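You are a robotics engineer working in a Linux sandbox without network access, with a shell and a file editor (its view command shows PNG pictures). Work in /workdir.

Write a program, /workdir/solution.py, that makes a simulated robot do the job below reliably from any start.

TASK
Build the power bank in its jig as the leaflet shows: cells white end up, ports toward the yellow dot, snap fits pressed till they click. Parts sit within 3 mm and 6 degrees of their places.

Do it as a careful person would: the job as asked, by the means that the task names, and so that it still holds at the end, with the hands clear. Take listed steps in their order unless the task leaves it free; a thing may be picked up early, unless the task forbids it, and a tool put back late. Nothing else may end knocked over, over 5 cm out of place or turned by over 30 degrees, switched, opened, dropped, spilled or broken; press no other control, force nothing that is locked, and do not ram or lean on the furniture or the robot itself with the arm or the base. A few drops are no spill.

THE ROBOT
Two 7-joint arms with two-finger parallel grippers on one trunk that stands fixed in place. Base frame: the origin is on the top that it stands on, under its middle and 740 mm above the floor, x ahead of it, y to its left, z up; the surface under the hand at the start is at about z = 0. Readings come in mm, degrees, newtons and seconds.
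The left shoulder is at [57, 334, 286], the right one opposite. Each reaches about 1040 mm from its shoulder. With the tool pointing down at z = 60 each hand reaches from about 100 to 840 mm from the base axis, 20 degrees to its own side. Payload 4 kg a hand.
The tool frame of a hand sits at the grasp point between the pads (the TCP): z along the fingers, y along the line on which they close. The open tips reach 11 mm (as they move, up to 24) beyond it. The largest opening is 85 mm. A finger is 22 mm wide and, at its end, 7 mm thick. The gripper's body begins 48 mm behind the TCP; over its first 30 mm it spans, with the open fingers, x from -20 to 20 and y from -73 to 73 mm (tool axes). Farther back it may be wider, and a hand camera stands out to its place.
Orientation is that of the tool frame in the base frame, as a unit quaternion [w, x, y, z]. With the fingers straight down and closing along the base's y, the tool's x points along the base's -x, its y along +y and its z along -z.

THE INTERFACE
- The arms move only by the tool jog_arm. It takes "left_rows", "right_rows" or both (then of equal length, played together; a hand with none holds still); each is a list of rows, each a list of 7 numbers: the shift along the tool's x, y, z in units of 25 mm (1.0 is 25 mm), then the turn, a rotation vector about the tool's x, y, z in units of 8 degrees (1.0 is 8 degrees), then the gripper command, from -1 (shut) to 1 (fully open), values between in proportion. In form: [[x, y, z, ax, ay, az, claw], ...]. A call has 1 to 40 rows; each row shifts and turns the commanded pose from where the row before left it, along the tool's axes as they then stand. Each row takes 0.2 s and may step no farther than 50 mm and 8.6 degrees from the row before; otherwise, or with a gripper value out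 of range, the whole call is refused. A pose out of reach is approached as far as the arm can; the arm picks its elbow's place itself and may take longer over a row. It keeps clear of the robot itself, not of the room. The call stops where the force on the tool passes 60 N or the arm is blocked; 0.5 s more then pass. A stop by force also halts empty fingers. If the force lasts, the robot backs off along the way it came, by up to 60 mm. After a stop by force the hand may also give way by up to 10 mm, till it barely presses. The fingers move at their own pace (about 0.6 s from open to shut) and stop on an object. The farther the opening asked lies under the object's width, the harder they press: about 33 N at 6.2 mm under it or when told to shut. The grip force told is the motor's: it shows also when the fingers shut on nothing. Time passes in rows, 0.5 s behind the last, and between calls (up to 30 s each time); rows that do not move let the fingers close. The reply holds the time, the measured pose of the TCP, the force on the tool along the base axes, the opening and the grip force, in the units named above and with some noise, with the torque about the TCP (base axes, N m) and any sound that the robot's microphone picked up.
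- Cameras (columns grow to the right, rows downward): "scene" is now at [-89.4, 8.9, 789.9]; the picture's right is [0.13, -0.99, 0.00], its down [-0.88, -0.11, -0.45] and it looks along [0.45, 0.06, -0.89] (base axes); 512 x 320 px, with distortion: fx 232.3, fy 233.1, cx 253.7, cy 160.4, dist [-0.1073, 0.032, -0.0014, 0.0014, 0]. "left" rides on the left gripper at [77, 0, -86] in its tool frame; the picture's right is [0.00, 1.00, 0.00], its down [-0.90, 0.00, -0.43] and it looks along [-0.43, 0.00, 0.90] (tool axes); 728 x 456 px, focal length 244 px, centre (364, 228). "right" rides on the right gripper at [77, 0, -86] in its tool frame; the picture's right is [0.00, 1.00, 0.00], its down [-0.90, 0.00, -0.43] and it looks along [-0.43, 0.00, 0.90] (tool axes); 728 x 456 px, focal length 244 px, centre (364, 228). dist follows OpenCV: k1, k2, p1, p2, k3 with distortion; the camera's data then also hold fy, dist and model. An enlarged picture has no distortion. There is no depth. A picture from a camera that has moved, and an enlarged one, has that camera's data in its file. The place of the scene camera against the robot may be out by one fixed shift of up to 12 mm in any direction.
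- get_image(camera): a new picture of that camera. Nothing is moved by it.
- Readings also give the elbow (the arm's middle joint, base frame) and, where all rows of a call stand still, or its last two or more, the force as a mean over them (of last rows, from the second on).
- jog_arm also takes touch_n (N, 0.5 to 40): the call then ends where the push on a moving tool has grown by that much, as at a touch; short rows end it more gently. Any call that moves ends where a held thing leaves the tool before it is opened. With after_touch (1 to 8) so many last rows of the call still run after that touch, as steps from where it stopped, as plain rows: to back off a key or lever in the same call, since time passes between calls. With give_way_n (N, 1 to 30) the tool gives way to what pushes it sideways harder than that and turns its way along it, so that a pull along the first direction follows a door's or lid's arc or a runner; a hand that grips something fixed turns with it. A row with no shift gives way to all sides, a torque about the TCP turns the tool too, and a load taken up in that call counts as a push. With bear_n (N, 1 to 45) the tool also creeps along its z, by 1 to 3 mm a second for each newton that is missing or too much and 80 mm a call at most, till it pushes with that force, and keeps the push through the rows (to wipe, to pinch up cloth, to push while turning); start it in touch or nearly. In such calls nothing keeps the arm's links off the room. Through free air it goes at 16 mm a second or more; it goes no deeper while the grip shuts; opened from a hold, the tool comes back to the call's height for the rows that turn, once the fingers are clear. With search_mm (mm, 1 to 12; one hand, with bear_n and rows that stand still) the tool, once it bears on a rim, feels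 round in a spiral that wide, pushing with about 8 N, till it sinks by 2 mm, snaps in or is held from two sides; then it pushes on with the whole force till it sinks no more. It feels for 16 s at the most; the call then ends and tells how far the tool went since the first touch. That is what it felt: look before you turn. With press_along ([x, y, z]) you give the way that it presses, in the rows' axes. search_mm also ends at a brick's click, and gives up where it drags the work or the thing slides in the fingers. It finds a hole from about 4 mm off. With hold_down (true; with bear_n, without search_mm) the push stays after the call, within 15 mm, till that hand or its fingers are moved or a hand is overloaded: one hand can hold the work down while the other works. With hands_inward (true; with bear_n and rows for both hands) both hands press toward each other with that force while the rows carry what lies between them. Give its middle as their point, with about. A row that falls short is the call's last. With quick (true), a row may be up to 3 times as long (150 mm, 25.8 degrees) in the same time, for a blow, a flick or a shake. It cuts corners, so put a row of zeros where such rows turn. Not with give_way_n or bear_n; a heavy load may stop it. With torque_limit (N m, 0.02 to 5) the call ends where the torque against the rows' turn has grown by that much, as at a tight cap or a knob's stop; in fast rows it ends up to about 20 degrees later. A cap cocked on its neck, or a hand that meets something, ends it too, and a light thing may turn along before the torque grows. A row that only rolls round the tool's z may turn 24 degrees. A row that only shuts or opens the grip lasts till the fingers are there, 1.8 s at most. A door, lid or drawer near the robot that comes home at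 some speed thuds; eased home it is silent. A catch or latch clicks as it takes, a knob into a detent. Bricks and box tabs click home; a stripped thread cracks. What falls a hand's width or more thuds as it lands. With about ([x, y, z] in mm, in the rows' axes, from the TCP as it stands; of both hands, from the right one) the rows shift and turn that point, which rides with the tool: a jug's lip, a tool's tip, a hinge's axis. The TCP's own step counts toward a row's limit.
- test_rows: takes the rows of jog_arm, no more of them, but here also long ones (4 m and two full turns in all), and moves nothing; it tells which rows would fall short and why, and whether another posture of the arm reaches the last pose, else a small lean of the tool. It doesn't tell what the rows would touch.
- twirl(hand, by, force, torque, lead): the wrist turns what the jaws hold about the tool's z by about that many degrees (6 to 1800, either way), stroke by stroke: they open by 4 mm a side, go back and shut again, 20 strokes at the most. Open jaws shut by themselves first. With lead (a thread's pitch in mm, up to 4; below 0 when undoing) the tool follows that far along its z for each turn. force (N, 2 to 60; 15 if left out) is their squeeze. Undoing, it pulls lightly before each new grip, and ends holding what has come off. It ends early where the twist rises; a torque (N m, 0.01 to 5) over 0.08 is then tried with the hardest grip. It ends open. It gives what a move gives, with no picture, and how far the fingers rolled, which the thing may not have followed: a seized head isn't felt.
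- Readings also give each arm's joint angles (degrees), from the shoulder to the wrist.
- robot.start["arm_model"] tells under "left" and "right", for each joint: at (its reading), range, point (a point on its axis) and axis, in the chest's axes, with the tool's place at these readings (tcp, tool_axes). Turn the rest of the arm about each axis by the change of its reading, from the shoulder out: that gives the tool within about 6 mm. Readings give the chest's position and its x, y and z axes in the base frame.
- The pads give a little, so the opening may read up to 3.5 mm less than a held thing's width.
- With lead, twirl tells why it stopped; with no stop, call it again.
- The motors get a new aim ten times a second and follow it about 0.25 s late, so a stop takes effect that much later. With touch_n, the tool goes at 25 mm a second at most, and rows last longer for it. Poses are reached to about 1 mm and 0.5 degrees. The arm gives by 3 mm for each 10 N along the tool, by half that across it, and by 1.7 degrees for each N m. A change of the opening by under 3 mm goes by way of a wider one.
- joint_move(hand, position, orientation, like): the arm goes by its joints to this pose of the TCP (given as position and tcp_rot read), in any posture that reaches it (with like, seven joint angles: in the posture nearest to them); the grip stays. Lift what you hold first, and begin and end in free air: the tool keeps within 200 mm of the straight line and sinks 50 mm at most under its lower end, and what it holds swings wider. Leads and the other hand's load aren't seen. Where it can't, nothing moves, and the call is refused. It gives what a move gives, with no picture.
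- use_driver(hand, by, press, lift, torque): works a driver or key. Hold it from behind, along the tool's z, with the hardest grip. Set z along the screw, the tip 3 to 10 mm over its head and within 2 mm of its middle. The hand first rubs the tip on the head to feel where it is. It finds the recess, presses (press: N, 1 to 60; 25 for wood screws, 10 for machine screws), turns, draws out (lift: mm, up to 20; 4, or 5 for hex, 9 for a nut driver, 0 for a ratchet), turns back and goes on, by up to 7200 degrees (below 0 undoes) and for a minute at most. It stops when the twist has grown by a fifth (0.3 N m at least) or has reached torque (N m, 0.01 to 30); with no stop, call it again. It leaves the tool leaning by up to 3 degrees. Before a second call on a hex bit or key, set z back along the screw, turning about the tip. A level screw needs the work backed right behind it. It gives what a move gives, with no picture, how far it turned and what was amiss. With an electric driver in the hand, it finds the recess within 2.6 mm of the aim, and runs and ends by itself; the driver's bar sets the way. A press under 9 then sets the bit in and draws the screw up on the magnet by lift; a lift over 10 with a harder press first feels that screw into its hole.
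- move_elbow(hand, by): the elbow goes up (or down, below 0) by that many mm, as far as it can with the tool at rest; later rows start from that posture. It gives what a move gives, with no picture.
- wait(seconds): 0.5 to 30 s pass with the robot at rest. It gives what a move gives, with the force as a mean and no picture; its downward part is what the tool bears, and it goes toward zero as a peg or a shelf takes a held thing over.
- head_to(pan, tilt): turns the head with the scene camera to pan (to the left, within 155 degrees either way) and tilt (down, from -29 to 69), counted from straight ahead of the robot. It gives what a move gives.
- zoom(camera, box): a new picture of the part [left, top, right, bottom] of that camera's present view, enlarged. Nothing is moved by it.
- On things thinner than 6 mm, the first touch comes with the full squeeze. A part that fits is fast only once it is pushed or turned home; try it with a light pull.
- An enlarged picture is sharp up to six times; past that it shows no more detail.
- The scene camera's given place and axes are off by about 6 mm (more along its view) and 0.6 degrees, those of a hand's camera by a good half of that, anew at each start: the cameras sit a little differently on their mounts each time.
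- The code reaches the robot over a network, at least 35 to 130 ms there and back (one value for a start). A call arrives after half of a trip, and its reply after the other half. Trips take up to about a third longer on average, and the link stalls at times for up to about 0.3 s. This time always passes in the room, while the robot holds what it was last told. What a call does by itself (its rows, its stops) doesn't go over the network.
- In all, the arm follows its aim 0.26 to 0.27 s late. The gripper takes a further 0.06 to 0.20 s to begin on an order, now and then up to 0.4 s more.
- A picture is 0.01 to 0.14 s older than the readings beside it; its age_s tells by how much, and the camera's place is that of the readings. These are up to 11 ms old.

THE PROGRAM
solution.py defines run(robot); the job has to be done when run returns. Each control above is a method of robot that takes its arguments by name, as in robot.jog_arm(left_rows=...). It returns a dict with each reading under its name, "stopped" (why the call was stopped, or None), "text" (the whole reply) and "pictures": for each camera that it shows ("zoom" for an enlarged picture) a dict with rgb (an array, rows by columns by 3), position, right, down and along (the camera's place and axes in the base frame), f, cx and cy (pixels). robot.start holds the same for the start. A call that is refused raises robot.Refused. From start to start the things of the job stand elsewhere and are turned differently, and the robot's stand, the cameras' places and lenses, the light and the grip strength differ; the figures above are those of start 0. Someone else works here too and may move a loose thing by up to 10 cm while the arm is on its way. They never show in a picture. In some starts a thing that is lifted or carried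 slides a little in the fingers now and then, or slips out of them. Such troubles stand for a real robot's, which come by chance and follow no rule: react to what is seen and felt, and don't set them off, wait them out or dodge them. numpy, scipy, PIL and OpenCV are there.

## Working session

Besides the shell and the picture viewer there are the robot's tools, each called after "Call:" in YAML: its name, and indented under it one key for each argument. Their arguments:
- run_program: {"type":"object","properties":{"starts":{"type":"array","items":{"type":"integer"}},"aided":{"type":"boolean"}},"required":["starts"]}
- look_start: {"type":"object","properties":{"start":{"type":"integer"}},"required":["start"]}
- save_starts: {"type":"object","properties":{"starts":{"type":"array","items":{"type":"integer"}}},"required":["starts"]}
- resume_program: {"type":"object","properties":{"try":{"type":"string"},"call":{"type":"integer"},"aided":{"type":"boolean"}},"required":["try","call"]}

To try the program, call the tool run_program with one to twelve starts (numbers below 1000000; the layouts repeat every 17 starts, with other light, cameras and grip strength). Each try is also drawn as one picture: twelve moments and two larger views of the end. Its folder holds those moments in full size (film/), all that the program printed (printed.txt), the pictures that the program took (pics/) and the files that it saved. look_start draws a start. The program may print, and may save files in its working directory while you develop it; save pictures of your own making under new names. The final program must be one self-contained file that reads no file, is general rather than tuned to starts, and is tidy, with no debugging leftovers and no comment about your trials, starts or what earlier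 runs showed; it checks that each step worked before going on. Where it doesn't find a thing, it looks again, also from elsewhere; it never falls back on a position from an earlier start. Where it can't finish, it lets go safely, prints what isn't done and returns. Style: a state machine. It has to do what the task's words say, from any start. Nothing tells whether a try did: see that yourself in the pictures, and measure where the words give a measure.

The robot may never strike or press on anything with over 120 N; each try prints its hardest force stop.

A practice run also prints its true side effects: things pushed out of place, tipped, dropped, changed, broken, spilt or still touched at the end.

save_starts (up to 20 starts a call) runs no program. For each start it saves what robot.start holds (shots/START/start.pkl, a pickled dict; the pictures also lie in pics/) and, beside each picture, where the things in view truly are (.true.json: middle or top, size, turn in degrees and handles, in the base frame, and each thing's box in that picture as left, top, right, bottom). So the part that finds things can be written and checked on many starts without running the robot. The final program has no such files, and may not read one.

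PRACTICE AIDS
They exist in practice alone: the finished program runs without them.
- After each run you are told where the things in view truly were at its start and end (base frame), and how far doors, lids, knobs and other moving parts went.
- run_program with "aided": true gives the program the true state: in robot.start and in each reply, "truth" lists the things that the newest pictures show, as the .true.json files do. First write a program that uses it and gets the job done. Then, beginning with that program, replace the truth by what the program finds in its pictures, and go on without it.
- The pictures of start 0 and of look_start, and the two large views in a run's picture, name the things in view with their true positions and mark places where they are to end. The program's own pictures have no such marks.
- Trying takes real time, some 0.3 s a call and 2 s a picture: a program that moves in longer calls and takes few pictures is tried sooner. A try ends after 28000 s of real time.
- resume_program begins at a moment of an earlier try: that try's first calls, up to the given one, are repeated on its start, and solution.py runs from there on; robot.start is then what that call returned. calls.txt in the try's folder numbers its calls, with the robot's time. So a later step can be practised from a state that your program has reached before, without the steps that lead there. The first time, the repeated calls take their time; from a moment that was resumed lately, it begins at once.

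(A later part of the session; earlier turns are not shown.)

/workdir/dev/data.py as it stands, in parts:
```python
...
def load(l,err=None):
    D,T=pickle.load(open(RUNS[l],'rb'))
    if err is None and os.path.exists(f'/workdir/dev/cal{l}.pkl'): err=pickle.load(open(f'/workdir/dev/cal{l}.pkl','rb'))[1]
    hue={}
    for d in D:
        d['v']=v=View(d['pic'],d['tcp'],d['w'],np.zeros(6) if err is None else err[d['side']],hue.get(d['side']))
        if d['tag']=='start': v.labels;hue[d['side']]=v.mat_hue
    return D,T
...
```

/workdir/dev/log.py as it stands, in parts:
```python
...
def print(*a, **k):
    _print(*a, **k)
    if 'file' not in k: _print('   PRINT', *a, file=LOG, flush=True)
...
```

```bash
cd /workdir; cat > dev/x.py <<'E'
import pickle, numpy as np, json
np.set_printoptions(precision=2, suppress=True, linewidth=200)
s=pickle.load(open('shots/52/start.pkl','rb'))
print([k for k in s])
for side in ('left','right'):
    m=s['arm_model'][side]
    print(side, json.dumps(m))
import glob
for f in sorted(glob.glob('shots/*/start.pkl'), key=lambda f:int(f.split('/')[1])):
    s=pickle.load(open(f,'rb'))
    print(f.split('/')[1], np.round(s['left_position']), np.round(s['left_joint angles']), np.round(s['left_elbow']), '|', np.round(s['right_position']), np.round(s['right_joint angles']), np.round(s['right_elbow']), s['chest position'])
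E
timeout 100 python3 dev/x.py
```

```text
['stopped', 'text', 'time', 'left_position', 'left_tcp_rot', 'left_force', 'left_moment', 'left_gripper_width', 'left_grip_force', 'left_joint angles', 'left_elbow', 'right_position', 'right_tcp_rot', 'right_force', 'right_moment', 'right_gripper_width', 'right_grip_force', 'right_joint angles', 'right_elbow', 'chest position', 'chest axes', 'head pan, tilt', 'pictures', 'arm_model']
left {"at": [121.33, -41.94, 62.38, 103.11, 36.7, 97.63, 119.21], "range": [[-175.0, 175.0], [-126.0, 126.0], [-175.0, 175.0], [2.0, 145.0], [-175.0, 175.0], [-117.0, 117.0], [-175.0, 175.0]], "point": [[60.0, 330.0, -128.3], [64.6, 327.2, 0.0], [143.1, 444.0, 156.5], [211.5, 562.0, 316.8], [307.6, 379.7, 348.3], [358.7, 287.9, 362.4], [358.6, 287.8, 194.9]], "axis": [[0.0, 0.0, -1.0], [0.8542, -0.52, 0.0], [0.3475, 0.5709, 0.7439], [0.7387, 0.322, -0.5922], [0.4837, -0.8651, 0.133], [0.8728, 0.488, 0.0001], [0.0002, -0.0001, -1.0]], "slides": [false, false, false, false, false, false, false], "tcp": [358.6, 287.8, 52.9], "tool_axes": [[-1.0, 0.0, -0.0002], [0.0, 1.0, -0.0001], [0.0002, -0.0001, -1.0]]}
right {"at": [40.97, 18.85, -5.13, 80.98, 1.68, 80.23, 133.89], "range": [[-175.0, 175.0], [-126.0, 126.0], [-175.0, 175.0], [2.0, 145.0], [-175.0, 175.0], [-117.0, 117.0], [-175.0, 175.0]], "point": [[60.0, -330.0, -128.3], [63.5, -334.1, 0.0], [119.0, -294.3, 199.1], [165.8, -245.3, 398.4], [303.6, -92.8, 363.3], [375.9, -17.5, 345.4], [375.8, -17.3, 177.9]], "axis": [[0.0, 0.0, 1.0], [-0.6556, 0.7551, 0.0], [-0.2439, -0.2118, -0.9464], [-0.7169, 0.6966, 0.0289], [-0.6833, -0.7102, 0.1693], [-0.7206, 0.6933, 0.0001], [-0.0002, -0.0003, 1.0]], "slides": [false, false, false, false, false, false, false], "tcp": [375.8, -17.3, 35.9], "tool_axes": [[-1.0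, 0.0, -0.0002], [0.0, 1.0, 0.0003], [0.0002, 0.0003, -1.0]]}
0 [471. 271. 337.] [-34.  26. -65.  83.  23.  86. 149.] [203. 440. 666.] | [ 442. -126.  294.] [  3.  22. -36.  86.  13.  76. 140.] [ 216. -330.  678.] [-0.1, 0.1, 285.8]
1 [446. 311. 259.] [-45.  29. -70.  99.  28.  73. 148.] [191. 474. 658.] | [375. -33. 325.] [ 41.  17.  -3.  83.   1.  80. 136.] [ 159. -254.  687.] [0.0, 0.0, 285.9]
2 [457. 294. 268.] [133. -50.  80.  98.  49.  92. 124.] [283. 558. 562.] | [371. -61. 308.] [ 31.  15. -13.  89.   3.  76. 136.] [ 155. -277.  693.] [-0.1, -0.1, 285.6]
3 [457. 526. 336.] [  -4.   19.   33.   80.  -10.   84. -144.] [202. 345. 682.] | [376.   5. 253.] [ 46.  23.  -1.  87.   0.  70. 133.] [ 180. -213.  673.] [-0.1, -0.1, 285.9]
4 [535.  97. 247.] [ 10.  36. -29.  72.  17.  76. 142.] [298. 292. 630.] | [ 468. -276.  342.] [-38.  31. -77.  83.  30.  90. 143.] [ 218. -471.  650.] [-0.1, -0.1, 285.7]
5 [551. 440. 250.] [  22.   39.   64.   80.  -35.   82. -138.] [314. 236. 609.] | [ 447. -107.  290.] [  8.  23. -33.  84.  13.  76. 138.] [ 221. -316.  672.] [0.2, 0.1, 285.9]
6 [448. 107. 316.] [  8.  22. -32.  80.  12.  80. 139.] [216. 314. 678.] | [ 472. -380.  249.] [  43.   34.   79.   98.  -34.   77. -137.] [ 244. -174.  631.] [-0.1, -0.0, 285.7]
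7 [446. 112. 278.] [  8.  23. -32.  87.  12.  74. 139.] [220. 313. 672.] | [ 472. -269.  295.] [-38.  37. -81.  88.  37.  86. 136.] [ 249. -490.  627.] [0.1, 0.2, 285.9]
8 [497. 219. 247.] [-13.  28. -41.  89.  19.  70. 148.] [246. 380. 662.] | [ 500. -214.  245.] [-17.  31. -50.  88.  25.  72. 143.] [ 264. -400.  647.] [-0.0, -0.1, 285.9]
9 [417. 588. 340.] [ -14.   19.   31.   80.  -10.   84. -135.] [195. 372. 684.] | [376.   2. 318.] [ 48.  21.   3.  79.  -1.  80. 135.] [ 163. -224.  679.] [0.1, -0.0, 286.0]
10 [543. -24. 316.] [ 33.  43.  -9.  41.   6.  96. 141.] [302. 176. 592.] | [ 516. -466.  283.] [  16.   30.   54.   82.  -24.   80. -141.] [ 268. -279.  649.] [0.1, 0.3, 285.8]
11 [372. -57. 270.] [ 55.  27.   6.  78.  -3.  75. 131.] [176. 174. 660.] | [ 352. -516.  342.] [ -10.    5.   25.   96.   -2.   80. -145.] [  96. -341.  707.] [-0.1, -0.1, 285.7]
12 [479. 369. 272.] [  43.   32.   77.   94.  -32.   80. -142.] [230. 183. 638.] | [ 441. -129.  275.] [  3.  22. -36.  89.  14.  73. 139.] [ 216. -330.  675.] [0.0, -0.1, 285.9]
13 [383. 255. 346.] [-32.   6. -49.  95.   4.  81. 162.] [ 89. 359. 704.] | [ 439. -136.  284.] [  0.  22. -38.  89.  14.  74. 140.] [ 210. -337.  677.] [0.0, -0.1, 285.8]
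14 [539.  67. 293.] [ 17.  36. -24.  62.  14.  85. 142.] [296. 264. 630.] | [ 435. -412.  320.] [  36.   16.   63.   94.  -14.   79. -151.] [ 162. -268.  688.] [-0.1, -0.0, 285.8]
15 [458. 355. 276.] [  49.   29.   80.   98.  -29.   78. -144.] [204. 178. 652.] | [451. -88. 313.] [ 18.  22. -21.  79.   8.  80. 142.] [ 212. -289.  675.] [-0.2, -0.1, 285.9]
16 [432. 156. 269.] [ -4.  21. -40.  94.  14.  71. 141.] [205. 347. 680.] | [ 433. -155.  339.] [ -5.  18. -42.  84.  12.  83. 143.] [ 186. -348.  688.] [-0.0, -0.0, 285.7]
42 [438. 141. 278.] [  4.  20. -31.  91.  11.  72. 143.] [201. 327. 678.] | [ 471. -272.  275.] [-37.  34. -74.  92.  33.  80. 140.] [ 239. -478.  639.] [-0.2, 0.1, 285.7]
44 [375. -27. 246.] [ 44.  26.  -7.  85.   3.  70. 129.] [197. 208. 664.] | [ 454. -536.  275.] [  -3.   22.   36.   89.  -14.   74. -139.] [ 222. -343.  675.] [-0.1, 0.1, 285.8]
45 [543. -19. 346.] [ 33.  44.  -8.  35.   5. 102. 142.] [306. 176. 591.] | [ 403. -516.  315.] [  -2.   12.   34.   93.   -7.   77. -144.] [ 152. -339.  696.] [-0.0, 0.1, 285.9]
46 [482. 360. 244.] [  42.   32.   72.   97.  -32.   75. -143.] [234. 188. 641.] | [ 445. -117.  278.] [  5.  23. -36.  87.  14.  74. 138.] [ 220. -324.  676.] [0.1, -0.1, 285.9]
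47 [410. 209. 291.] [-14.  14. -41.  98.  10.  72. 151.] [151. 358. 696.] | [ 440. -134.  337.] [  0.  20. -39.  81.  12.  83. 141.] [ 200. -336.  681.] [-0.1, 0.2, 285.8]
48 [457.  52. 262.] [ 20.  28. -24.  81.  11.  74. 136.] [246. 268. 660.] | [ 430. -332.  322.] [121. -41.  78.  96.  40.  94. 135.] [ 209. -558.  607.] [-0.1, 0.0, 285.9]
49 [522. 353. 300.] [  30.   27.   51.   82.  -21.   81. -158.] [234. 244. 662.] | [457. -52. 271.] [ 23.  27. -18.  80.   8.  75. 138.] [ 235. -259.  660.] [0.1, 0.2, 285.8]
50 [483. 248. 265.] [-10.  22. -30.  91.  11.  71. 158.] [210. 363. 678.] | [ 508. -193.  240.] [-12.  32. -47.  86.  24.  72. 142.] [ 274. -379.  643.] [-0.0, 0.0, 285.7]
51 [483. 312. 269.] [-41.  34. -70.  91.  33.  78. 146.] [229. 488. 637.] | [ 448. -103.  294.] [ 10.  23. -31.  83.  12.  77. 139.] [ 220. -308.  673.] [-0.0, 0.0, 285.7]
52 [359. 288. 339.] [121. -42.  62. 103.  37.  98. 119.] [213. 561. 607.] | [376. -17. 322.] [ 41.  19.  -5.  81.   2.  80. 134.] [ 164. -245.  683.] [-0.1, 0.1, 285.7]
53 [454. 299. 338.] [-41.  24. -68.  86.  22.  85. 153.] [175. 442. 676.] | [ 445. -117.  261.] [  7.  24. -32.  89.  13.  71. 139.] [ 224. -316.  675.] [0.2, 0.0, 285.7]
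54 [405. 478. 288.] [   6.   12.   36.   99.   -7.   72. -148.] [144. 330. 696.] | [376. -16. 288.] [ 42.  20.  -3.  86.   1.  75. 134.] [ 169. -236.  682.] [-0.1, -0.1, 285.9]
55 [369.  72. 336.] [ 27.  14. -16.  86.   4.  81. 136.] [152. 292. 696.] | [ 424. -341.  324.] [119. -40.  78.  96.  38.  93. 138.] [ 194. -554.  612.] [0.0, 0.1, 285.9]
56 [433. 329. 308.] [123. -44.  77.  97.  42.  93. 132.] [226. 563. 594.] | [ 446. -112.  319.] [  7.  22. -34.  81.  12.  81. 140.] [ 213. -318.  680.] [-0.2, -0.0, 285.7]
61 [459.  32. 259.] [ 36.  28.  -2.  79.   1.  74. 143.] [224. 221. 658.] | [ 409. -442.  270.] [  41.   25.   83.  104.  -26.   75. -131.] [ 204. -219.  665.] [-0.1, 0.1, 285.7]
62 [376. -16. 254.] [ 45.  24.  -4.  85.   2.  70. 131.] [187. 207. 670.] | [ 434. -453.  272.] [  26.   19.   59.   99.  -18.   72. -142.] [ 193. -272.  681.] [0.0, -0.0, 285.8]
```

```bash
cd /workdir; grep -h "move_" runs/02[13]*/log.txt | head -60 | cut -c1-200; ls runs | tail -30
```

```text
     #20 38.8 l move_ n=0  [382.4 -20.4 139.1] w 85.3 F [-0.2  0.   0.2]   ('E', [235.0, 179.0, 639.0], [42.0, 33.0, -8.0, 95.0, 5.0, 52.0, 128.0])
     #28 52.4 r move_ n=0  [413.2 -88.4 240.7] w 85.2 F [1.  0.5 0.2]   ('E', [184.0, -262.0, 681.0], [30.0, 20.0, -5.0, 95.0, 2.0, 65.0, 54.0])
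     #39 69.1 r move_ n=0  [ 378.2 -168.4  139.7] w 85.2 F [ 0.4  0.  -0.6]   ('E', [215.0, -317.0, 678.0], [8.0, 22.0, -24.0, 117.0, 13.0, 43.0, 140.0])
     #361 833.7 r move_ n=0  [363.1 -27.3  87.9] w 29.9 F [ 0.4 -0.2  0.1]   ('E', [347.0, -319.0, 592.0], [3.0, 43.0, -17.0, 141.0, 54.0, -42.0, 12.0])
     #370 846.8 r move_ n=0  [379.9  59.5 132.7] w 29.9 F [-0.3  0.1  0.2]   ('E', [241.0, -156.0, 622.0], [45.0, 37.0, -9.0, 89.0, 7.0, 55.0, 21.0])
     #525 1152.1 r move_ n=0  [324.  118.7 120.4] w 77.9 F [-0.7 -0.6 -0.3]   ('E', [204.0, -107.0, 610.0], [58.0, 39.0, -17.0, 91.0, 32.0, 54.0, 76.0])
     #564 1247.5 r move_ n=0  [294.2 127.2 109.4] w 77.9 F [-0.3  0.   0.5]   ('E', [161.0, -62.0, 595.0], [70.0, 43.0, -16.0, 93.0, 48.0, 60.0, 53.0])
     #708 1621.0 r move_ n=0  [ 313.8 -639.4  337.6] w 78.5 F [ 0.1  0.4 -0.1]   ('E', [74.0, -443.0, 692.0], [-80.0, 16.0, -39.0, 86.0, 10.0, 82.0, 130.0])
     #711 1634.0 r move_ n=0  [295.4 127.4 109.5] w 78.5 F [-0.9  0.3 -0.4]   ('E', [126.0, -60.0, 600.0], [78.0, 42.0, -4.0, 94.0, 41.0, 55.0, 59.0])
     #37 68.7 r move_ n=0  [ 376.  -168.7  138.3] w 85.4 F [-0.3 -0.5 -0.5]   ('E', [190.0, -270.0, 681.0], [27.0, 20.0, 0.0, 118.0, 0.0, 42.0, 153.0])
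     #49 84.6 r move_ n=0  [278.3  30.7 140.1] w 85.4 F [-0.7 -0.5  0.2]   ('E', [192.0, -186.0, 657.0], [49.0, 28.0, -13.0, 105.0, 8.0, 48.0, 113.0])
     #396 657.9 r move_ n=0  [ 333.  -105.9  124.2] w 40.1 F [-0.4 -0.4  0.3]   ('E', [213.0, -269.0, 674.0], [23.0, 23.0, -21.0, 119.0, 13.0, 40.0, 128.0])
     #20 37.8 l move_ n=0  [376.1 132.2 139.7] w 85.1 F [-0.8 -0.5 -0.9]   ('E', [228.0, 302.0, 668.0], [12.0, 24.0, -27.0, 114.0, 15.0, 45.0, 133.0])
     #37 64.9 r move_ n=0  [376.6 132.7 140.9] w 85.3 F [-0.2 -0.3  0.2]   ('E', [260.0, -123.0, 596.0], [47.0, 43.0, -15.0, 75.0, 12.0, 63.0, 116.0])
     #5 16.5 r move_ n=0  [ 440.5 -554.9  363.3] w 85.0 F [-0.8 -0.8  0. ]   ('E', [152.0, -429.0, 687.0], [126.0, -19.0, 150.0, 76.0, 9.0, 88.0, 115.0])
     #32 58.3 r move_ n=0  [ 384.1 -120.1  139.2] w 85.0 F [0.  0.1 1.2]   ('E', [282.0, -348.0, 644.0], [172.0, -33.0, 126.0, 114.0, 34.0, 51.0, -64.0])
     #36 64.3 r move_ n=0  [384.1 -69.1 140.3] w 85.0 F [ 0.2 -0.3 -1.1]   ('E', [334.0, -338.0, 604.0], [175.0, -42.0, 116.0, 108.0, 44.0, 60.0, 11.0])
     #40 71.3 r move_ n=0  [ 384.1 -118.9  139.3] w 85.0 F [ 0.   0.1 -0.7]   ('E', [271.0, -334.0, 649.0], [175.0, -31.0, 130.0, 113.0, 31.0, 50.0, 119.0])
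     #207 378.1 r move_ n=0  [ 337.1 -110.2  171.2] w 17.9 F [-0.1 -0.2  0. ]   ('E', [235.0, -343.0, 667.0], [171.0, -25.0, 121.0, 117.0, 27.0, 53.0, 26.0])
     #296 419.6 r move_ n=0  [ 333.5 -189.9  199.1] w 30.0 F [-0.5 -0.3  0. ]   ('E', [152.0, -360.0, 696.0], [152.0, -13.0, 119.0, 121.0, 14.0, 53.0, 49.0])
     #616 654.1 r move_ n=0  [ 375.8 -332.4  127.5] w 18.8 F [0.9 0.5 0.4]   ('E', [191.0, -388.0, 683.0], [149.0, -20.0, 147.0, 126.0, 18.0, 38.0, 77.0])
     #630 675.6 r move_ n=0  [378.7 -89.6 145.5] w 6.9 F [0.2 0.2 0. ]   ('E', [302.0, -340.0, 633.0], [174.0, -36.0, 121.0, 111.0, 38.0, 55.0, 19.0])
     #671 736.0 r move_ n=0  [ 378.9 -159.6  143.9] w 15.0 F [0.5 0.7 0.2]   ('E', [236.0, -338.0, 671.0], [172.0, -25.0, 137.0, 118.0, 24.0, 46.0, 41.0])
     #88 172.7 r move_ n=0  [336.5  95.4 139.2] w 34.9 F [-0.4  0.3 -0.5]   ('E', [221.0, -139.0, 621.0], [51.0, 37.0, -9.0, 88.0, 7.0, 56.0, 57.0])
     #241 423.9 l move_ n=0  [552.  326.2 139.3] w 30.6 F [-0.5  0.4 -0.3]   ('E', [242.0, 484.0, 632.0], [-39.0, 35.0, -21.0, 120.0, -76.0, 30.0, 138.0])
     #340 592.8 l move_ n=0  [565.  424.8  85.3] w 6.9 F [-1.1 -0.9 -0.2]   ('E', [274.0, -30.0, 325.0], [60.0, 84.0, 48.0, 112.0, 68.0, 36.0, -82.0])
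     #20 38.6 l move_ n=0  [378.4  25.4 139.5] w 85.4 F [ 0.6  0.3 -0.8]   ('E', [238.0, 220.0, 652.0], [34.0, 30.0, -15.0, 102.0, 10.0, 50.0, 128.0])
     #38 67.3 r move_ n=0  [379.6  26.1 139.7] w 85.0 F [ 0.4  0.6 -0.6]   ('E', [248.0, -190.0, 637.0], [38.0, 34.0, -15.0, 94.0, 10.0, 53.0, 123.0])
     #165 367.5 r move_ n=0  [455.  -17.3 263.5] w 27.5 F [-0.5 -0.3  0. ]   ('E', [374.0, -360.0, 567.0], [-4.0, 48.0, -6.0, 117.0, -89.0, 86.0, 135.0])
     #259 540.3 l move_ n=0  [379.8   6.1  69.7] w 28.4 F [ 0.4 -0.8  0.2]   ('E', [299.0, 261.0, 624.0], [18.0, 36.0, -13.0, 122.0, -69.0, 20.0, 127.0])
     #269 568.3 l move_ n=0  [629.6 372.9 128.5] w 40.0 F [-0.8  0.6  0.6]   ('E', [357.0, 321.0, 586.0], [3.0, 44.0, 14.0, 74.0, -11.0, 62.0, -108.0])
     #284 605.7 l move_ n=0  [380.6  29.   56.6] w 28.3 F [0.2 0.4 0. ]   ('E', [268.0, 179.0, 618.0], [37.0, 38.0, -8.0, 107.0, 9.0, 36.0, 39.0])
     #11 22.1 l move_ n=0  [407.6  91.7 240.7] w 85.4 F [ 0.5 -0.7 -0.1]   ('E', [215.0, 304.0, 677.0], [12.0, 22.0, -31.0, 95.0, 12.0, 66.0, 44.0])
     #21 38.0 l move_ n=0  [378.3  21.4 139.9] w 85.4 F [ 0.7 -0.7  0.1]   ('E', [242.0, 222.0, 651.0], [33.0, 30.0, -16.0, 101.0, 11.0, 50.0, 126.0])
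     #40 66.5 r move_ n=0  [378.6  21.8 139. ] w 85.1 F [ 0.1 -0.3 -0.1]   ('E', [230.0, -182.0, 639.0], [42.0, 33.0, -8.0, 95.0, 5.0, 52.0, 128.0])
     #55 121.0 l move_ n=0  [448.1 107.1 131. ] w 31.0 F [-0.1  0.5  0. ]   ('E', [356.0, 368.0, 583.0], [-7.0, 45.0, -11.0, 100.0, -44.0, 64.0, 140.0])
     #136 278.0 l move_ n=0  [455.1  18.1 264.6] w 28.1 F [ 0.7 -0.9 -0.8]   ('E', [369.0, 393.0, 562.0], [-11.0, 50.0, -16.0, 116.0, -86.0, 78.0, 134.0])
     #2 12.6 l move_ n=0  [440.1 466.8 363.8] w 85.4 F [ 0.  -0.2  0.7]   ('E', [135.0, 390.0, 697.0], [132.0, -14.0, 148.0, 83.0, 7.0, 86.0, 106.0])
     #12 25.7 l move_ n=0  [416.   99.9 237.8] w 85.4 F [-0.7 -0.9 -0.8]   ('E', [242.0, 333.0, 664.0], [174.0, -26.0, 127.0, 97.0, 22.0, 68.0, 38.0])
     #17 36.2 l move_ n=0  [418.9 110.8 371.2] w 85.4 F [ 0.1 -0.1  0.3]   ('E', [204.0, 341.0, 680.0], [170.0, -20.0, 123.0, 79.0, 17.0, 90.0, 45.0])
     #21 43.3 l move_ n=0  [386.7  37.8 149.5] w 85.4 F [ 0.1 -0.9 -0.2]   ('E', [410.0, 348.0, 518.0], [175.0, -57.0, 96.0, 103.0, 59.0, 78.0, -84.0])
     #23 51.3 l move_ n=0  [441.  464.5 366. ] w 85.4 F [0.3 1.4 0.3]   ('E', [131.0, 393.0, 696.0], [130.0, -14.0, 143.0, 83.0, 8.0, 86.0, 104.0])
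     #34 63.0 l move_ n=0  [412.1  97.1 240.1] w 85.4 F [-0.3 -0.4 -0.6]   ('E', [245.0, 338.0, 664.0], [173.0, -27.0, 126.0, 97.0, 23.0, 68.0, 36.0])
     #39 73.1 l move_ n=0  [419.  109.  370.4] w 85.4 F [ 0.  -0.8  0.3]   ('E', [205.0, 336.0, 679.0], [171.0, -21.0, 123.0, 79.0, 17.0, 89.0, 44.0])
     #43 80.2 l move_ n=0  [386.8  35.6 151.2] w 85.4 F [-0.3 -0.2 -0.3]   ('E', [414.0, 346.0, 510.0], [175.0, -59.0, 94.0, 103.0, 60.0, 80.0, -84.0])
     #45 87.6 l move_ n=0  [438.7 462.5 365.3] w 85.4 F [-1.4 -0.3 -0.2]   ('E', [127.0, 424.0, 688.0], [118.0, -16.0, 125.0, 84.0, 14.0, 86.0, 98.0])
     #57 100.3 l move_ n=0  [412.5  96.7 240.5] w 85.4 F [-0.7 -0.1  0.2]   ('E', [236.0, 329.0, 666.0], [175.0, -26.0, 128.0, 97.0, 22.0, 68.0, 38.0])
     #18 33.2 l move_ n=0  [329.5  28.6 139.4] w 85.2 F [0.3 0.5 1.1]   ('E', [217.0, 230.0, 664.0], [34.0, 27.0, -19.0, 108.0, 12.0, 47.0, 30.0])
     #39 66.2 r move_ n=0  [330.1  78.2 139.1] w 85.3 F [-0.3  0.  -0.7]   ('E', [226.0, -156.0, 632.0], [47.0, 35.0, -15.0, 92.0, 10.0, 54.0, 115.0])
     #246 463.3 l move_ n=0  [478.8 485.8  90.3] w 30.8 F [-0.1  0.  -0.1]   ('E', [196.0, 583.0, 594.0], [-61.0, 43.0, -12.0, 126.0, -86.0, 42.0, 164.0])
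     #272 515.0 l move_ n=0  [452.1 390.   88.2] w 31.0 F [0.3 0.3 0.6]   ('E', [329.0, 236.0, 596.0], [21.0, 42.0, -10.0, 133.0, -91.0, -56.0, 7.0])
     #280 528.7 l move_ n=0  [579.2 428.1 132.8] w 31.0 F [-0.6  0.2 -0.7]   ('E', [316.0, 405.0, 613.0], [-16.0, 40.0, -8.0, 84.0, -174.0, -58.0, 126.0])
     #295 551.8 l move_ n=0  [540.  400.   48.7] w 18.0 F [-0.5 -0.2 -0.1]   ('E', [324.0, 557.0, 527.0], [-39.0, 56.0, -54.0, 97.0, -126.0, -57.0, 175.0])
     #311 586.1 l move_ n=0  [477.1 485.9  87.7] w 30.6 F [-0.8  0.7 -0.2]   ('E', [174.0, 603.0, 586.0], [-66.0, 45.0, -18.0, 126.0, -85.0, 37.0, 164.0])
     #376 712.2 l move_ n=0  [226.7  87.3 115.6] w 30.9 F [-0.3  0.3 -0.2]   ('E', [314.0, 356.0, 623.0], [-4.0, 37.0, -15.0, 136.0, -58.0, 45.0, 166.0])
     #398 748.9 l move_ n=0  [225.3  89.  116.6] w 30.0 F [ 0.5 -0.9 -0.5]   ('E', [312.0, 363.0, 622.0], [-6.0, 37.0, -17.0, 137.0, -57.0, 44.0, 165.0])
     #483 907.5 l move_ n=0  [288.7 144.3 174. ] w 18.2 F [ 0.6 -0.5 -0.2]   ('E', [177.0, 411.0, 680.0], [-33.0, 20.0, -30.0, 142.0, -60.0, 42.0, 147.0])
     #603 1108.7 r move_ n=0  [ 642.8 -258.7   94.6] w 26.8 F [ 0.  -0.1  0.4]   ('E', [329.0, -400.0, 600.0], [-14.0, 42.0, -16.0, 119.0, 24.0, -22.0, 3.0])
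     #614 1125.8 r move_ n=0  [285.8  10.4 200.5] w 26.8 F [ 0.9 -0.2 -0.4]   ('E', [174.0, -229.0, 679.0], [43.0, 22.0, -18.0, 102.0, 8.0, 58.0, 26.0])
     #20 41.5 l move_ n=0  [382.  129.3 140.2] w 85.4 F [0.4 0.2 0. ]   ('E', [226.0, 290.0, 671.0], [16.0, 24.0, -22.0, 113.0, 12.0, 45.0, 136.0])
014_start33
015_start23
016_start23
017_start23
018_start34
018_start43
019_start0
019_start35
019_start36
019_start37
019_start38
019_start39
019_start40
019_start41
021_start42
021_start44
021_start45
021_start46
021_start47
021_start48
021_start49
021_start50
023_start51
023_start52
023_start53
023_start54
023_start55
023_start56
023_start61
023_start62
```

```bash
cd /workdir; ls runs/023_start62; head -12 runs/023_start62/calls.txt | cut -c1-300; grep -h test_rows runs/02*/log.txt | sed 's/.*test_rows//; s/[0-9][0-9.]*/N/g' | sort | uniq -c | sort -rn | head -30 | cut -c1-260
```

```text
calls.txt
data.pkl
film
film.png
log.txt
pics
printed.txt
solution.py
1 8.4 s jog_arm
2 9.5 s wait
3 9.6 s zoom
4 18.3 s jog_arm
5 19.1 s jog_arm
6 20.1 s wait
7 20.2 s zoom
8 23.5 s jog_arm
9 24.6 s wait
10 24.6 s zoom
11 26.5 s jog_arm
12 27.4 s joint_move
     78  right right hand would fall short: row N, N, N, N, N, N, N, N, N, N, N, N (row N: joint N, N at its end (N is at the shoulder); short by N mm and N degrees; another posture of the arm reaches the last pose)
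     61  right right hand would fall short: row N, N, N, N, N, N, N, N, N, N, N, N, N, N, N, N, N, N, N (row N: joint N, N at its end (N is at the shoulder); short by N mm and N degrees; another posture of the arm reaches t
     61  right right hand would fall short: row N, N, N, N, N, N, N, N, N, N, N, N, N, N, N, N (row N: joint N, N at its end (N is at the shoulder); short by N mm and N degrees; another posture of the arm reaches the last pose)
     41  left left hand would fall short: row N, N, N, N, N, N, N (row N: the arm would meet the other arm; short by N mm and N degrees; another posture of the arm reaches the last pose)
     31  right right hand would fall short: row N, N, N, N, N, N, N, N, N, N, N, N, N, N (row N: joint N at its end (N is at the shoulder); short by N mm and N degrees; another posture of the arm reaches the last pose)
     30  right right hand would fall short: row N, N, N, N, N, N, N, N, N, N, N, N, N (row N: joint N at its end (N is at the shoulder); short by N mm and N degrees; another posture of the arm reaches the last pose)
     26  right right hand would fall short: row N, N, N, N, N, N, N, N, N, N, N, N, N, N, N (row N: joint N at its end (N is at the shoulder); short by N mm and N degrees; another posture of the arm reaches the last pose)
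     26  right right hand would fall short: row N, N, N, N, N, N, N, N, N, N, N, N (row N: joint N at its end (N is at the shoulder); short by N mm and N degrees; another posture of the arm reaches the last pose)
     24  right right hand would fall short: row N, N, N, N, N, N, N, N, N, N, N, N, N, N (row N: joint N, N at its end (N is at the shoulder); short by N mm and N degrees; another posture of the arm reaches the last pose)
     22  right right hand would fall short: row N, N, N, N, N, N, N (row N: joint N at its end (N is at the shoulder); short by N mm and N degrees; another posture of the arm reaches the last pose)
     20  left left hand would fall short: row N, N, N, N, N, N, N, N (row N: the arm would meet the other arm; short by N mm and N degrees; another posture of the arm reaches the last pose)
     20  left left hand would fall short: row N, N, N, N, N, N (row N: the arm would meet the other arm; short by N mm and N degrees; another posture of the arm reaches the last pose)
     18  right right hand would fall short: row N, N, N, N, N, N, N, N, N, N, N, N, N, N, N, N (row N: joint N at its end (N is at the shoulder); short by N mm and N degrees; another posture of the arm reaches the last pose)
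     16  right right hand would fall short: row N, N, N, N, N, N, N, N (row N: joint N at its end (N is at the shoulder); short by N mm and N degrees; another posture of the arm reaches the last pose)
     16  left left hand would fall short: row N, N, N, N, N, N, N, N, N, N, N, N, N, N, N, N, N, N (row N: the arm would meet the other arm; short by N mm and N degrees; another posture of the arm reaches the last pose)
     14  right right hand would fall short: row N, N, N, N, N, N, N, N, N, N, N (row N: joint N at its end (N is at the shoulder); short by N mm and N degrees; another posture of the arm reaches the last pose)
     14  right right hand would fall short: row N, N, N, N, N, N (row N: joint N at its end (N is at the shoulder); short by N mm and N degrees; another posture of the arm reaches the last pose)
     13  right right hand would fall short: row N, N, N, N, N, N, N, N, N, N, N, N, N (row N: joint N, N at its end (N is at the shoulder); short by N mm and N degrees; another posture of the arm reaches the last pose)
     13  right right hand would fall short: row N, N, N, N, N, N, N, N, N, N (row N: joint N at its end (N is at the shoulder); short by N mm and N degrees; another posture of the arm reaches the last pose)
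      9  left left hand would fall short: row N, N, N, N, N, N, N, N, N, N, N, N, N (row N: the arm would meet the other arm; short by N mm and N degrees; another posture of the arm reaches the last pose)
      9  left left hand would fall short: row N, N, N, N, N, N, N (row N: joint N at its end (N is at the shoulder); short by N mm and N degrees; another posture of the arm reaches the last pose)
      9  left left hand would fall short: row N, N, N, N, N (row N: joint N at its end (N is at the shoulder); short by N mm and N degrees; another posture of the arm reaches the last pose)
      8  right right hand would fall short: row N, N, N, N, N, N, N, N, N, N (row N: joint N, N at its end (N is at the shoulder); short by N mm and N degrees; another posture of the arm reaches the last pose)
      8  left left hand would fall short: row N, N, N, N (row N: joint N at its end (N is at the shoulder); short by N mm and N degrees; another posture of the arm reaches the last pose)
      7  left left hand would fall short: row N, N, N, N, N, N, N, N, N, N, N, N, N, N, N (row N: the arm would meet the other arm; short by N mm and N degrees; another posture of the arm reaches the last pose)
      6  right right hand would fall short: row N, N, N, N, N, N, N, N, N, N, N, N, N, N, N, N, N, N, N, N, N (row N: joint N at its end (N is at the shoulder); short by N mm and N degrees; another posture of the arm reaches
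      6  right right hand would fall short: row N, N, N, N, N, N, N, N, N, N, N, N, N, N, N, N, N, N, N, N, N (row N: joint N at its end (N is at the shoulder); short by N mm and N degrees; another posture of the arm reach
      6  right right hand would fall short: row N, N, N, N, N, N, N, N, N, N, N, N, N, N, N, N, N, N, N, N (row N: joint N at its end (N is at the shoulder); short by N mm and N degrees; another posture of the arm reaches the
      6  right right hand would fall short: row N, N, N, N, N, N, N, N, N, N, N, N, N, N, N, N, N, N (row N: joint N at its end (N is at the shoulder); short by N mm and N degrees; another posture of the arm reaches the la
      6  left left hand would fall short: row N, N, N, N, N, N, N, N, N, N (row N: the arm would meet the other arm; short by N mm and N degrees; another posture of the arm reaches the last pose)
```

```bash
cd /workdir; for r in 51 53 54 61 62; do echo == $r; grep -n "EXERCISE\|PRINT\|DEV" runs/023_start$r/log.txt | cut -c1-200 | awk '{k=$0; sub(/^[0-9]*:/,"",k); if (k!=p) print; p=k}' | head -50; done
```

```text
== 51
2:EXERCISE ('cell', 'flip')
76:DEV FLIP cell
130:DEV FLIPPED
158:EXERCISE DONE ('cell', 'flip') t=235
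159:EXERCISE ('top cap', 'flip')
168:DEV FLIP top cap
210:DEV FLIPPED
241:   PRINT HAND_OVER: stopped in row 16 (right hand): the arm was blocked (upper arm on something outside); the commanded pose is now the measured one
247:   PRINT HAND_OVER: stopped in row 3 (right hand): the arm was blocked; the commanded pose is now the measured one
249:   PRINT stopped in row 4 (right hand): the arm was blocked; the commanded pose is now the measured one
254:   PRINT HAND_OVER: stopped in row 3 (right hand): the arm was blocked (upper arm on something outside); the commanded pose is now the measured one
269:   PRINT HAND_OVER: stopped in row 3 (right hand): the arm was blocked; the commanded pose is now the measured one
284:   PRINT HAND_OVER: stopped in row 4 (right hand): the arm was blocked (upper arm on something outside); the commanded pose is now the measured one
289:   PRINT HAND_OVER: stopped in row 3 (right hand): the arm was blocked; the commanded pose is now the measured one
299:   PRINT HAND_OVER: stopped in row 3 (right hand): the arm was blocked (upper arm on something outside); the commanded pose is now the measured one
304:   PRINT HAND_OVER: stopped in row 3 (right hand): the arm was blocked; the commanded pose is now the measured one
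309:   PRINT HAND_OVER: stopped in row 3 (right hand): the arm was blocked (upper arm on something outside); the commanded pose is now the measured one
334:   PRINT HAND_OVER: stopped in row 3 (right hand): the arm was blocked; the commanded pose is now the measured one
339:   PRINT HAND_OVER: stopped in row 3 (right hand): the arm was blocked (upper arm on something outside); the commanded pose is now the measured one
344:   PRINT HAND_OVER: stopped in row 3 (right hand): the arm was blocked; the commanded pose is now the measured one
349:   PRINT HAND_OVER: stopped in row 3 (right hand): the arm was blocked (upper arm on something outside); the commanded pose is now the measured one
359:   PRINT HAND_OVER: stopped in row 3 (right hand): the arm was blocked; the commanded pose is now the measured one
369:   PRINT HAND_OVER: stopped in row 3 (right hand): the arm was blocked (upper arm on something outside); the commanded pose is now the measured one
379:   PRINT HAND_OVER: stopped in row 4 (right hand): the arm was blocked (forearm on something outside); the commanded pose is now the measured one
424:   PRINT HAND_OVER: stopped in row 4 (right hand): the arm was blocked; the commanded pose is now the measured one
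429:   PRINT HAND_OVER: stopped in row 4 (right hand): the arm was blocked (forearm on something outside); the commanded pose is now the measured one
439:   PRINT HAND_OVER: stopped in row 3 (right hand): the arm was blocked (forearm on something outside); the commanded pose is now the measured one
444:   PRINT HAND_OVER: stopped in row 4 (right hand): the arm was blocked (forearm on something outside); the commanded pose is now the measured one
464:   PRINT HAND_OVER: stopped in row 3 (right hand): the arm was blocked (forearm on something outside); the commanded pose is now the measured one
470:   PRINT HAND_OVER: stopped in row 4 (right hand): the arm was blocked (forearm on something outside); the commanded pose is now the measured one
479:   PRINT WITHDRAW: stopped in row 3 (right hand): the arm was blocked; the commanded pose is now the measured one
480:   PRINT Not built in: top cap, dust stopper, red cell holder, torch reflector, charge board, cell, black cell holder, torch lens, bottom cap, dust stopper, button.
== 53
161:   PRINT CARRY: the cell left the fingers
191:DEV DROP cell 0.9
195:   PRINT CARRY: DEV drop
534:   PRINT DETOUR: stopped in row 3 (left hand): the held thing left the tool; the commanded pose is now the measured one
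780:   PRINT CHOOSE: stopped in row 15 (right hand): the arm was blocked (upper arm on something outside); the commanded pose is now the measured one
784:   PRINT CHOOSE: stopped in row 4 (right hand): the arm was blocked (upper arm on something outside); the commanded pose is now the measured one
788:   PRINT CHOOSE: stopped in row 5 (right hand): the arm was blocked (upper arm on something outside); the commanded pose is now the measured one
812:   PRINT CHOOSE: stopped in row 5 (right hand): the arm was blocked; the commanded pose is now the measured one
820:   PRINT CHOOSE: stopped in row 4 (right hand): the arm was blocked (upper arm on something outside); the commanded pose is now the measured one
832:   PRINT The torch reflector is not where it was seen.
990:DEV FLIP torch lens
994:   PRINT CHOOSE: stopped in row 11 (right hand): the arm was blocked (upper arm on something outside); the commanded pose is now the measured one
998:   PRINT CHOOSE: stopped in row 3 (right hand): the arm was blocked (upper arm on something outside); the commanded pose is now the measured one
1008:   PRINT stopped in row 5 (right hand): the arm was blocked (upper arm on something outside); the commanded pose is now the measured one
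1011:   PRINT CHOOSE: stopped in row 4 (right hand): the arm was blocked (upper arm on something outside); the commanded pose is now the measured one
1014:   PRINT CHOOSE: stopped in row 3 (right hand): the arm was blocked (upper arm on something outside); the commanded pose is now the measured one
1059:   PRINT CHOOSE: stopped in row 4 (right hand): the arm was blocked (upper arm on something outside); the commanded pose is now the measured one
1062:   PRINT CHOOSE: stopped in row 3 (right hand): the arm was blocked (upper arm on something outside); the commanded pose is now the measured one
1098:   PRINT CHOOSE: stopped in row 4 (right hand): the arm was blocked (upper arm on something outside); the commanded pose is now the measured one
1101:   PRINT CHOOSE: stopped in row 3 (right hand): the arm was blocked (upper arm on something outside); the commanded pose is now the measured one
1104:   PRINT CHOOSE: stopped in row 4 (right hand): the arm was blocked (upper arm on something outside); the commanded pose is now the measured one
1107:   PRINT CHOOSE: stopped in row 3 (right hand): the arm was blocked (upper arm on something outside); the commanded pose is now the measured one
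1113:   PRINT CHOOSE: stopped in row 4 (right hand): the arm was blocked (upper arm on something outside); the commanded pose is now the measured one
1116:   PRINT CHOOSE: stopped in row 3 (right hand): the arm was blocked (upper arm on something outside); the commanded pose is now the measured one
1128:   PRINT CHOOSE: stopped in row 4 (right hand): the arm was blocked (upper arm on something outside); the commanded pose is now the measured one
1134:   PRINT CHOOSE: stopped in row 3 (right hand): the arm was blocked (upper arm on something outside); the commanded pose is now the measured one
1140:   PRINT CHOOSE: stopped in row 5 (right hand): the arm was blocked (upper arm on something outside); the commanded pose is now the measured one
1143:   PRINT CHOOSE: stopped in row 4 (right hand): the arm was blocked (upper arm on something outside); the commanded pose is now the measured one
1146:   PRINT CHOOSE: stopped in row 3 (right hand): the arm was blocked (upper arm on something outside); the commanded pose is now the measured one
1158:   PRINT CHOOSE: stopped in row 4 (right hand): the arm was blocked (upper arm on something outside); the commanded pose is now the measured one
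1161:   PRINT CHOOSE: stopped in row 3 (right hand): the arm was blocked (upper arm on something outside); the commanded pose is now the measured one
1182:   PRINT CHOOSE: stopped in row 5 (right hand): the arm was blocked (upper arm on something outside); the commanded pose is now the measured one
1186:   PRINT CHOOSE: stopped in row 3 (right hand): the arm was blocked (upper arm on something outside); the commanded pose is now the measured one
1243:   PRINT CHOOSE: stopped in row 4 (right hand): the arm was blocked (upper arm on something outside); the commanded pose is now the measured one
1246:   PRINT CHOOSE: stopped in row 3 (right hand): the arm was blocked (upper arm on something outside); the commanded pose is now the measured one
1279:   PRINT CHOOSE: stopped in row 4 (right hand): the arm was blocked (upper arm on something outside); the commanded pose is now the measured one
1282:   PRINT CHOOSE: stopped in row 3 (right hand): the arm was blocked (upper arm on something outside); the commanded pose is now the measured one
1291:   PRINT CHOOSE: stopped in row 5 (right hand): the arm was blocked (upper arm on something outside); the commanded pose is now the measured one
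1294:   PRINT WITHDRAW: stopped in row 3 (right hand): the arm was blocked (upper arm on something outside); the commanded pose is now the measured one
1295:   PRINT Not built in: torch lens, button, dust stopper, dust stopper.
== 54
484:DEV FLIP torch reflector
515:   PRINT CHOOSE: stopped in row 13 (right hand): the arm was blocked (upper arm on something outside); the commanded pose is now the measured one
520:   PRINT CHOOSE: stopped (right hand): the arm was blocked (upper arm on something outside); the commanded pose is now the measured one
532:   PRINT The torch reflector is not where it was seen.
549:   PRINT CHOOSE: stopped in row 13 (right hand): the arm was blocked (upper arm on something outside); the commanded pose is now the measured one
553:   PRINT CHOOSE: stopped in row 5 (right hand): the arm was blocked (upper arm on something outside); the commanded pose is now the measured one
585:DEV FLIPPED
935:   PRINT Not built in: torch reflector, sleeve, top cap, torch lens, button, dust stopper, dust stopper.
== 61
386:DEV DROP red cell holder 0.8
390:   PRINT CARRY: DEV drop
726:   PRINT Not built in: charge board, torch reflector, sleeve, top cap, torch lens, button, dust stopper, dust stopper.
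== 62
2:EXERCISE ('cell', (90, 40))
89:DEV DROP cell (90, 40) deg 40
94:   PRINT CARRY: DEV drop
140:EXERCISE DONE ('cell', (90, 40)) t=192
141:EXERCISE ('top cap', (60, 60))
165:DEV DROP top cap (60, 60) deg 58
171:   PRINT CARRY: DEV drop
205:EXERCISE DONE ('top cap', (60, 60)) t=285
206:EXERCISE ('torch reflector', (40, 60))
225:DEV DROP torch reflector (40, 60) deg 60
231:   PRINT CARRY: DEV drop
247:   PRINT The torch reflector is not where it was seen.
379:EXERCISE FAILED ('torch reflector', (40, 60)) t=515
380:EXERCISE ('red cell holder', (110, 30))
399:DEV DROP red cell holder (110, 30) deg 30
404:   PRINT CARRY: DEV drop
483:EXERCISE DONE ('red cell holder', (110, 30)) t=659
484:EXERCISE ('dust stopper', (110, 60))
507:DEV DROP dust stopper (110, 60) deg 59
514:   PRINT CARRY: DEV drop
555:   PRINT TAKE: the fingers met something at the dust stopper
704:EXERCISE FAILED ('dust stopper', (110, 60)) t=939
705:EXERCISE ('charge board', (60, 60))
724:DEV DROP charge board (60, 60) deg 58
730:   PRINT CARRY: DEV drop
765:EXERCISE DONE ('charge board', (60, 60)) t=1011
766:EXERCISE ('bottom cap', 'flip')
776:DEV FLIP bottom cap
1114:EXERCISE FAILED ('bottom cap', 'flip') t=1558
1115:EXERCISE ('cell', (40, 50))
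1137:DEV DROP cell (40, 50) deg 50
1143:   PRINT CARRY: DEV drop
1485:   PRINT CHOOSE: stopped in row 9 (left hand): the force on the tool passed its limit at 76 N (the readings are from after the stop); the commanded pose is now the measured one
1703:   PRINT CHOOSE: the left arm fell short by 110 mm and 1 degrees
1713:   PRINT CHOOSE: stopped in row 2 (left hand): the held thing left the tool; the commanded pose is now the measured one
1759:EXERCISE FAILED ('cell', (40, 50)) t=2007
1760:EXERCISE ('black cell holder', (70, 55))
1780:DEV DROP black cell holder (70, 55) deg 49
1786:   PRINT CARRY: DEV drop
1822:   PRINT dev time cap
```

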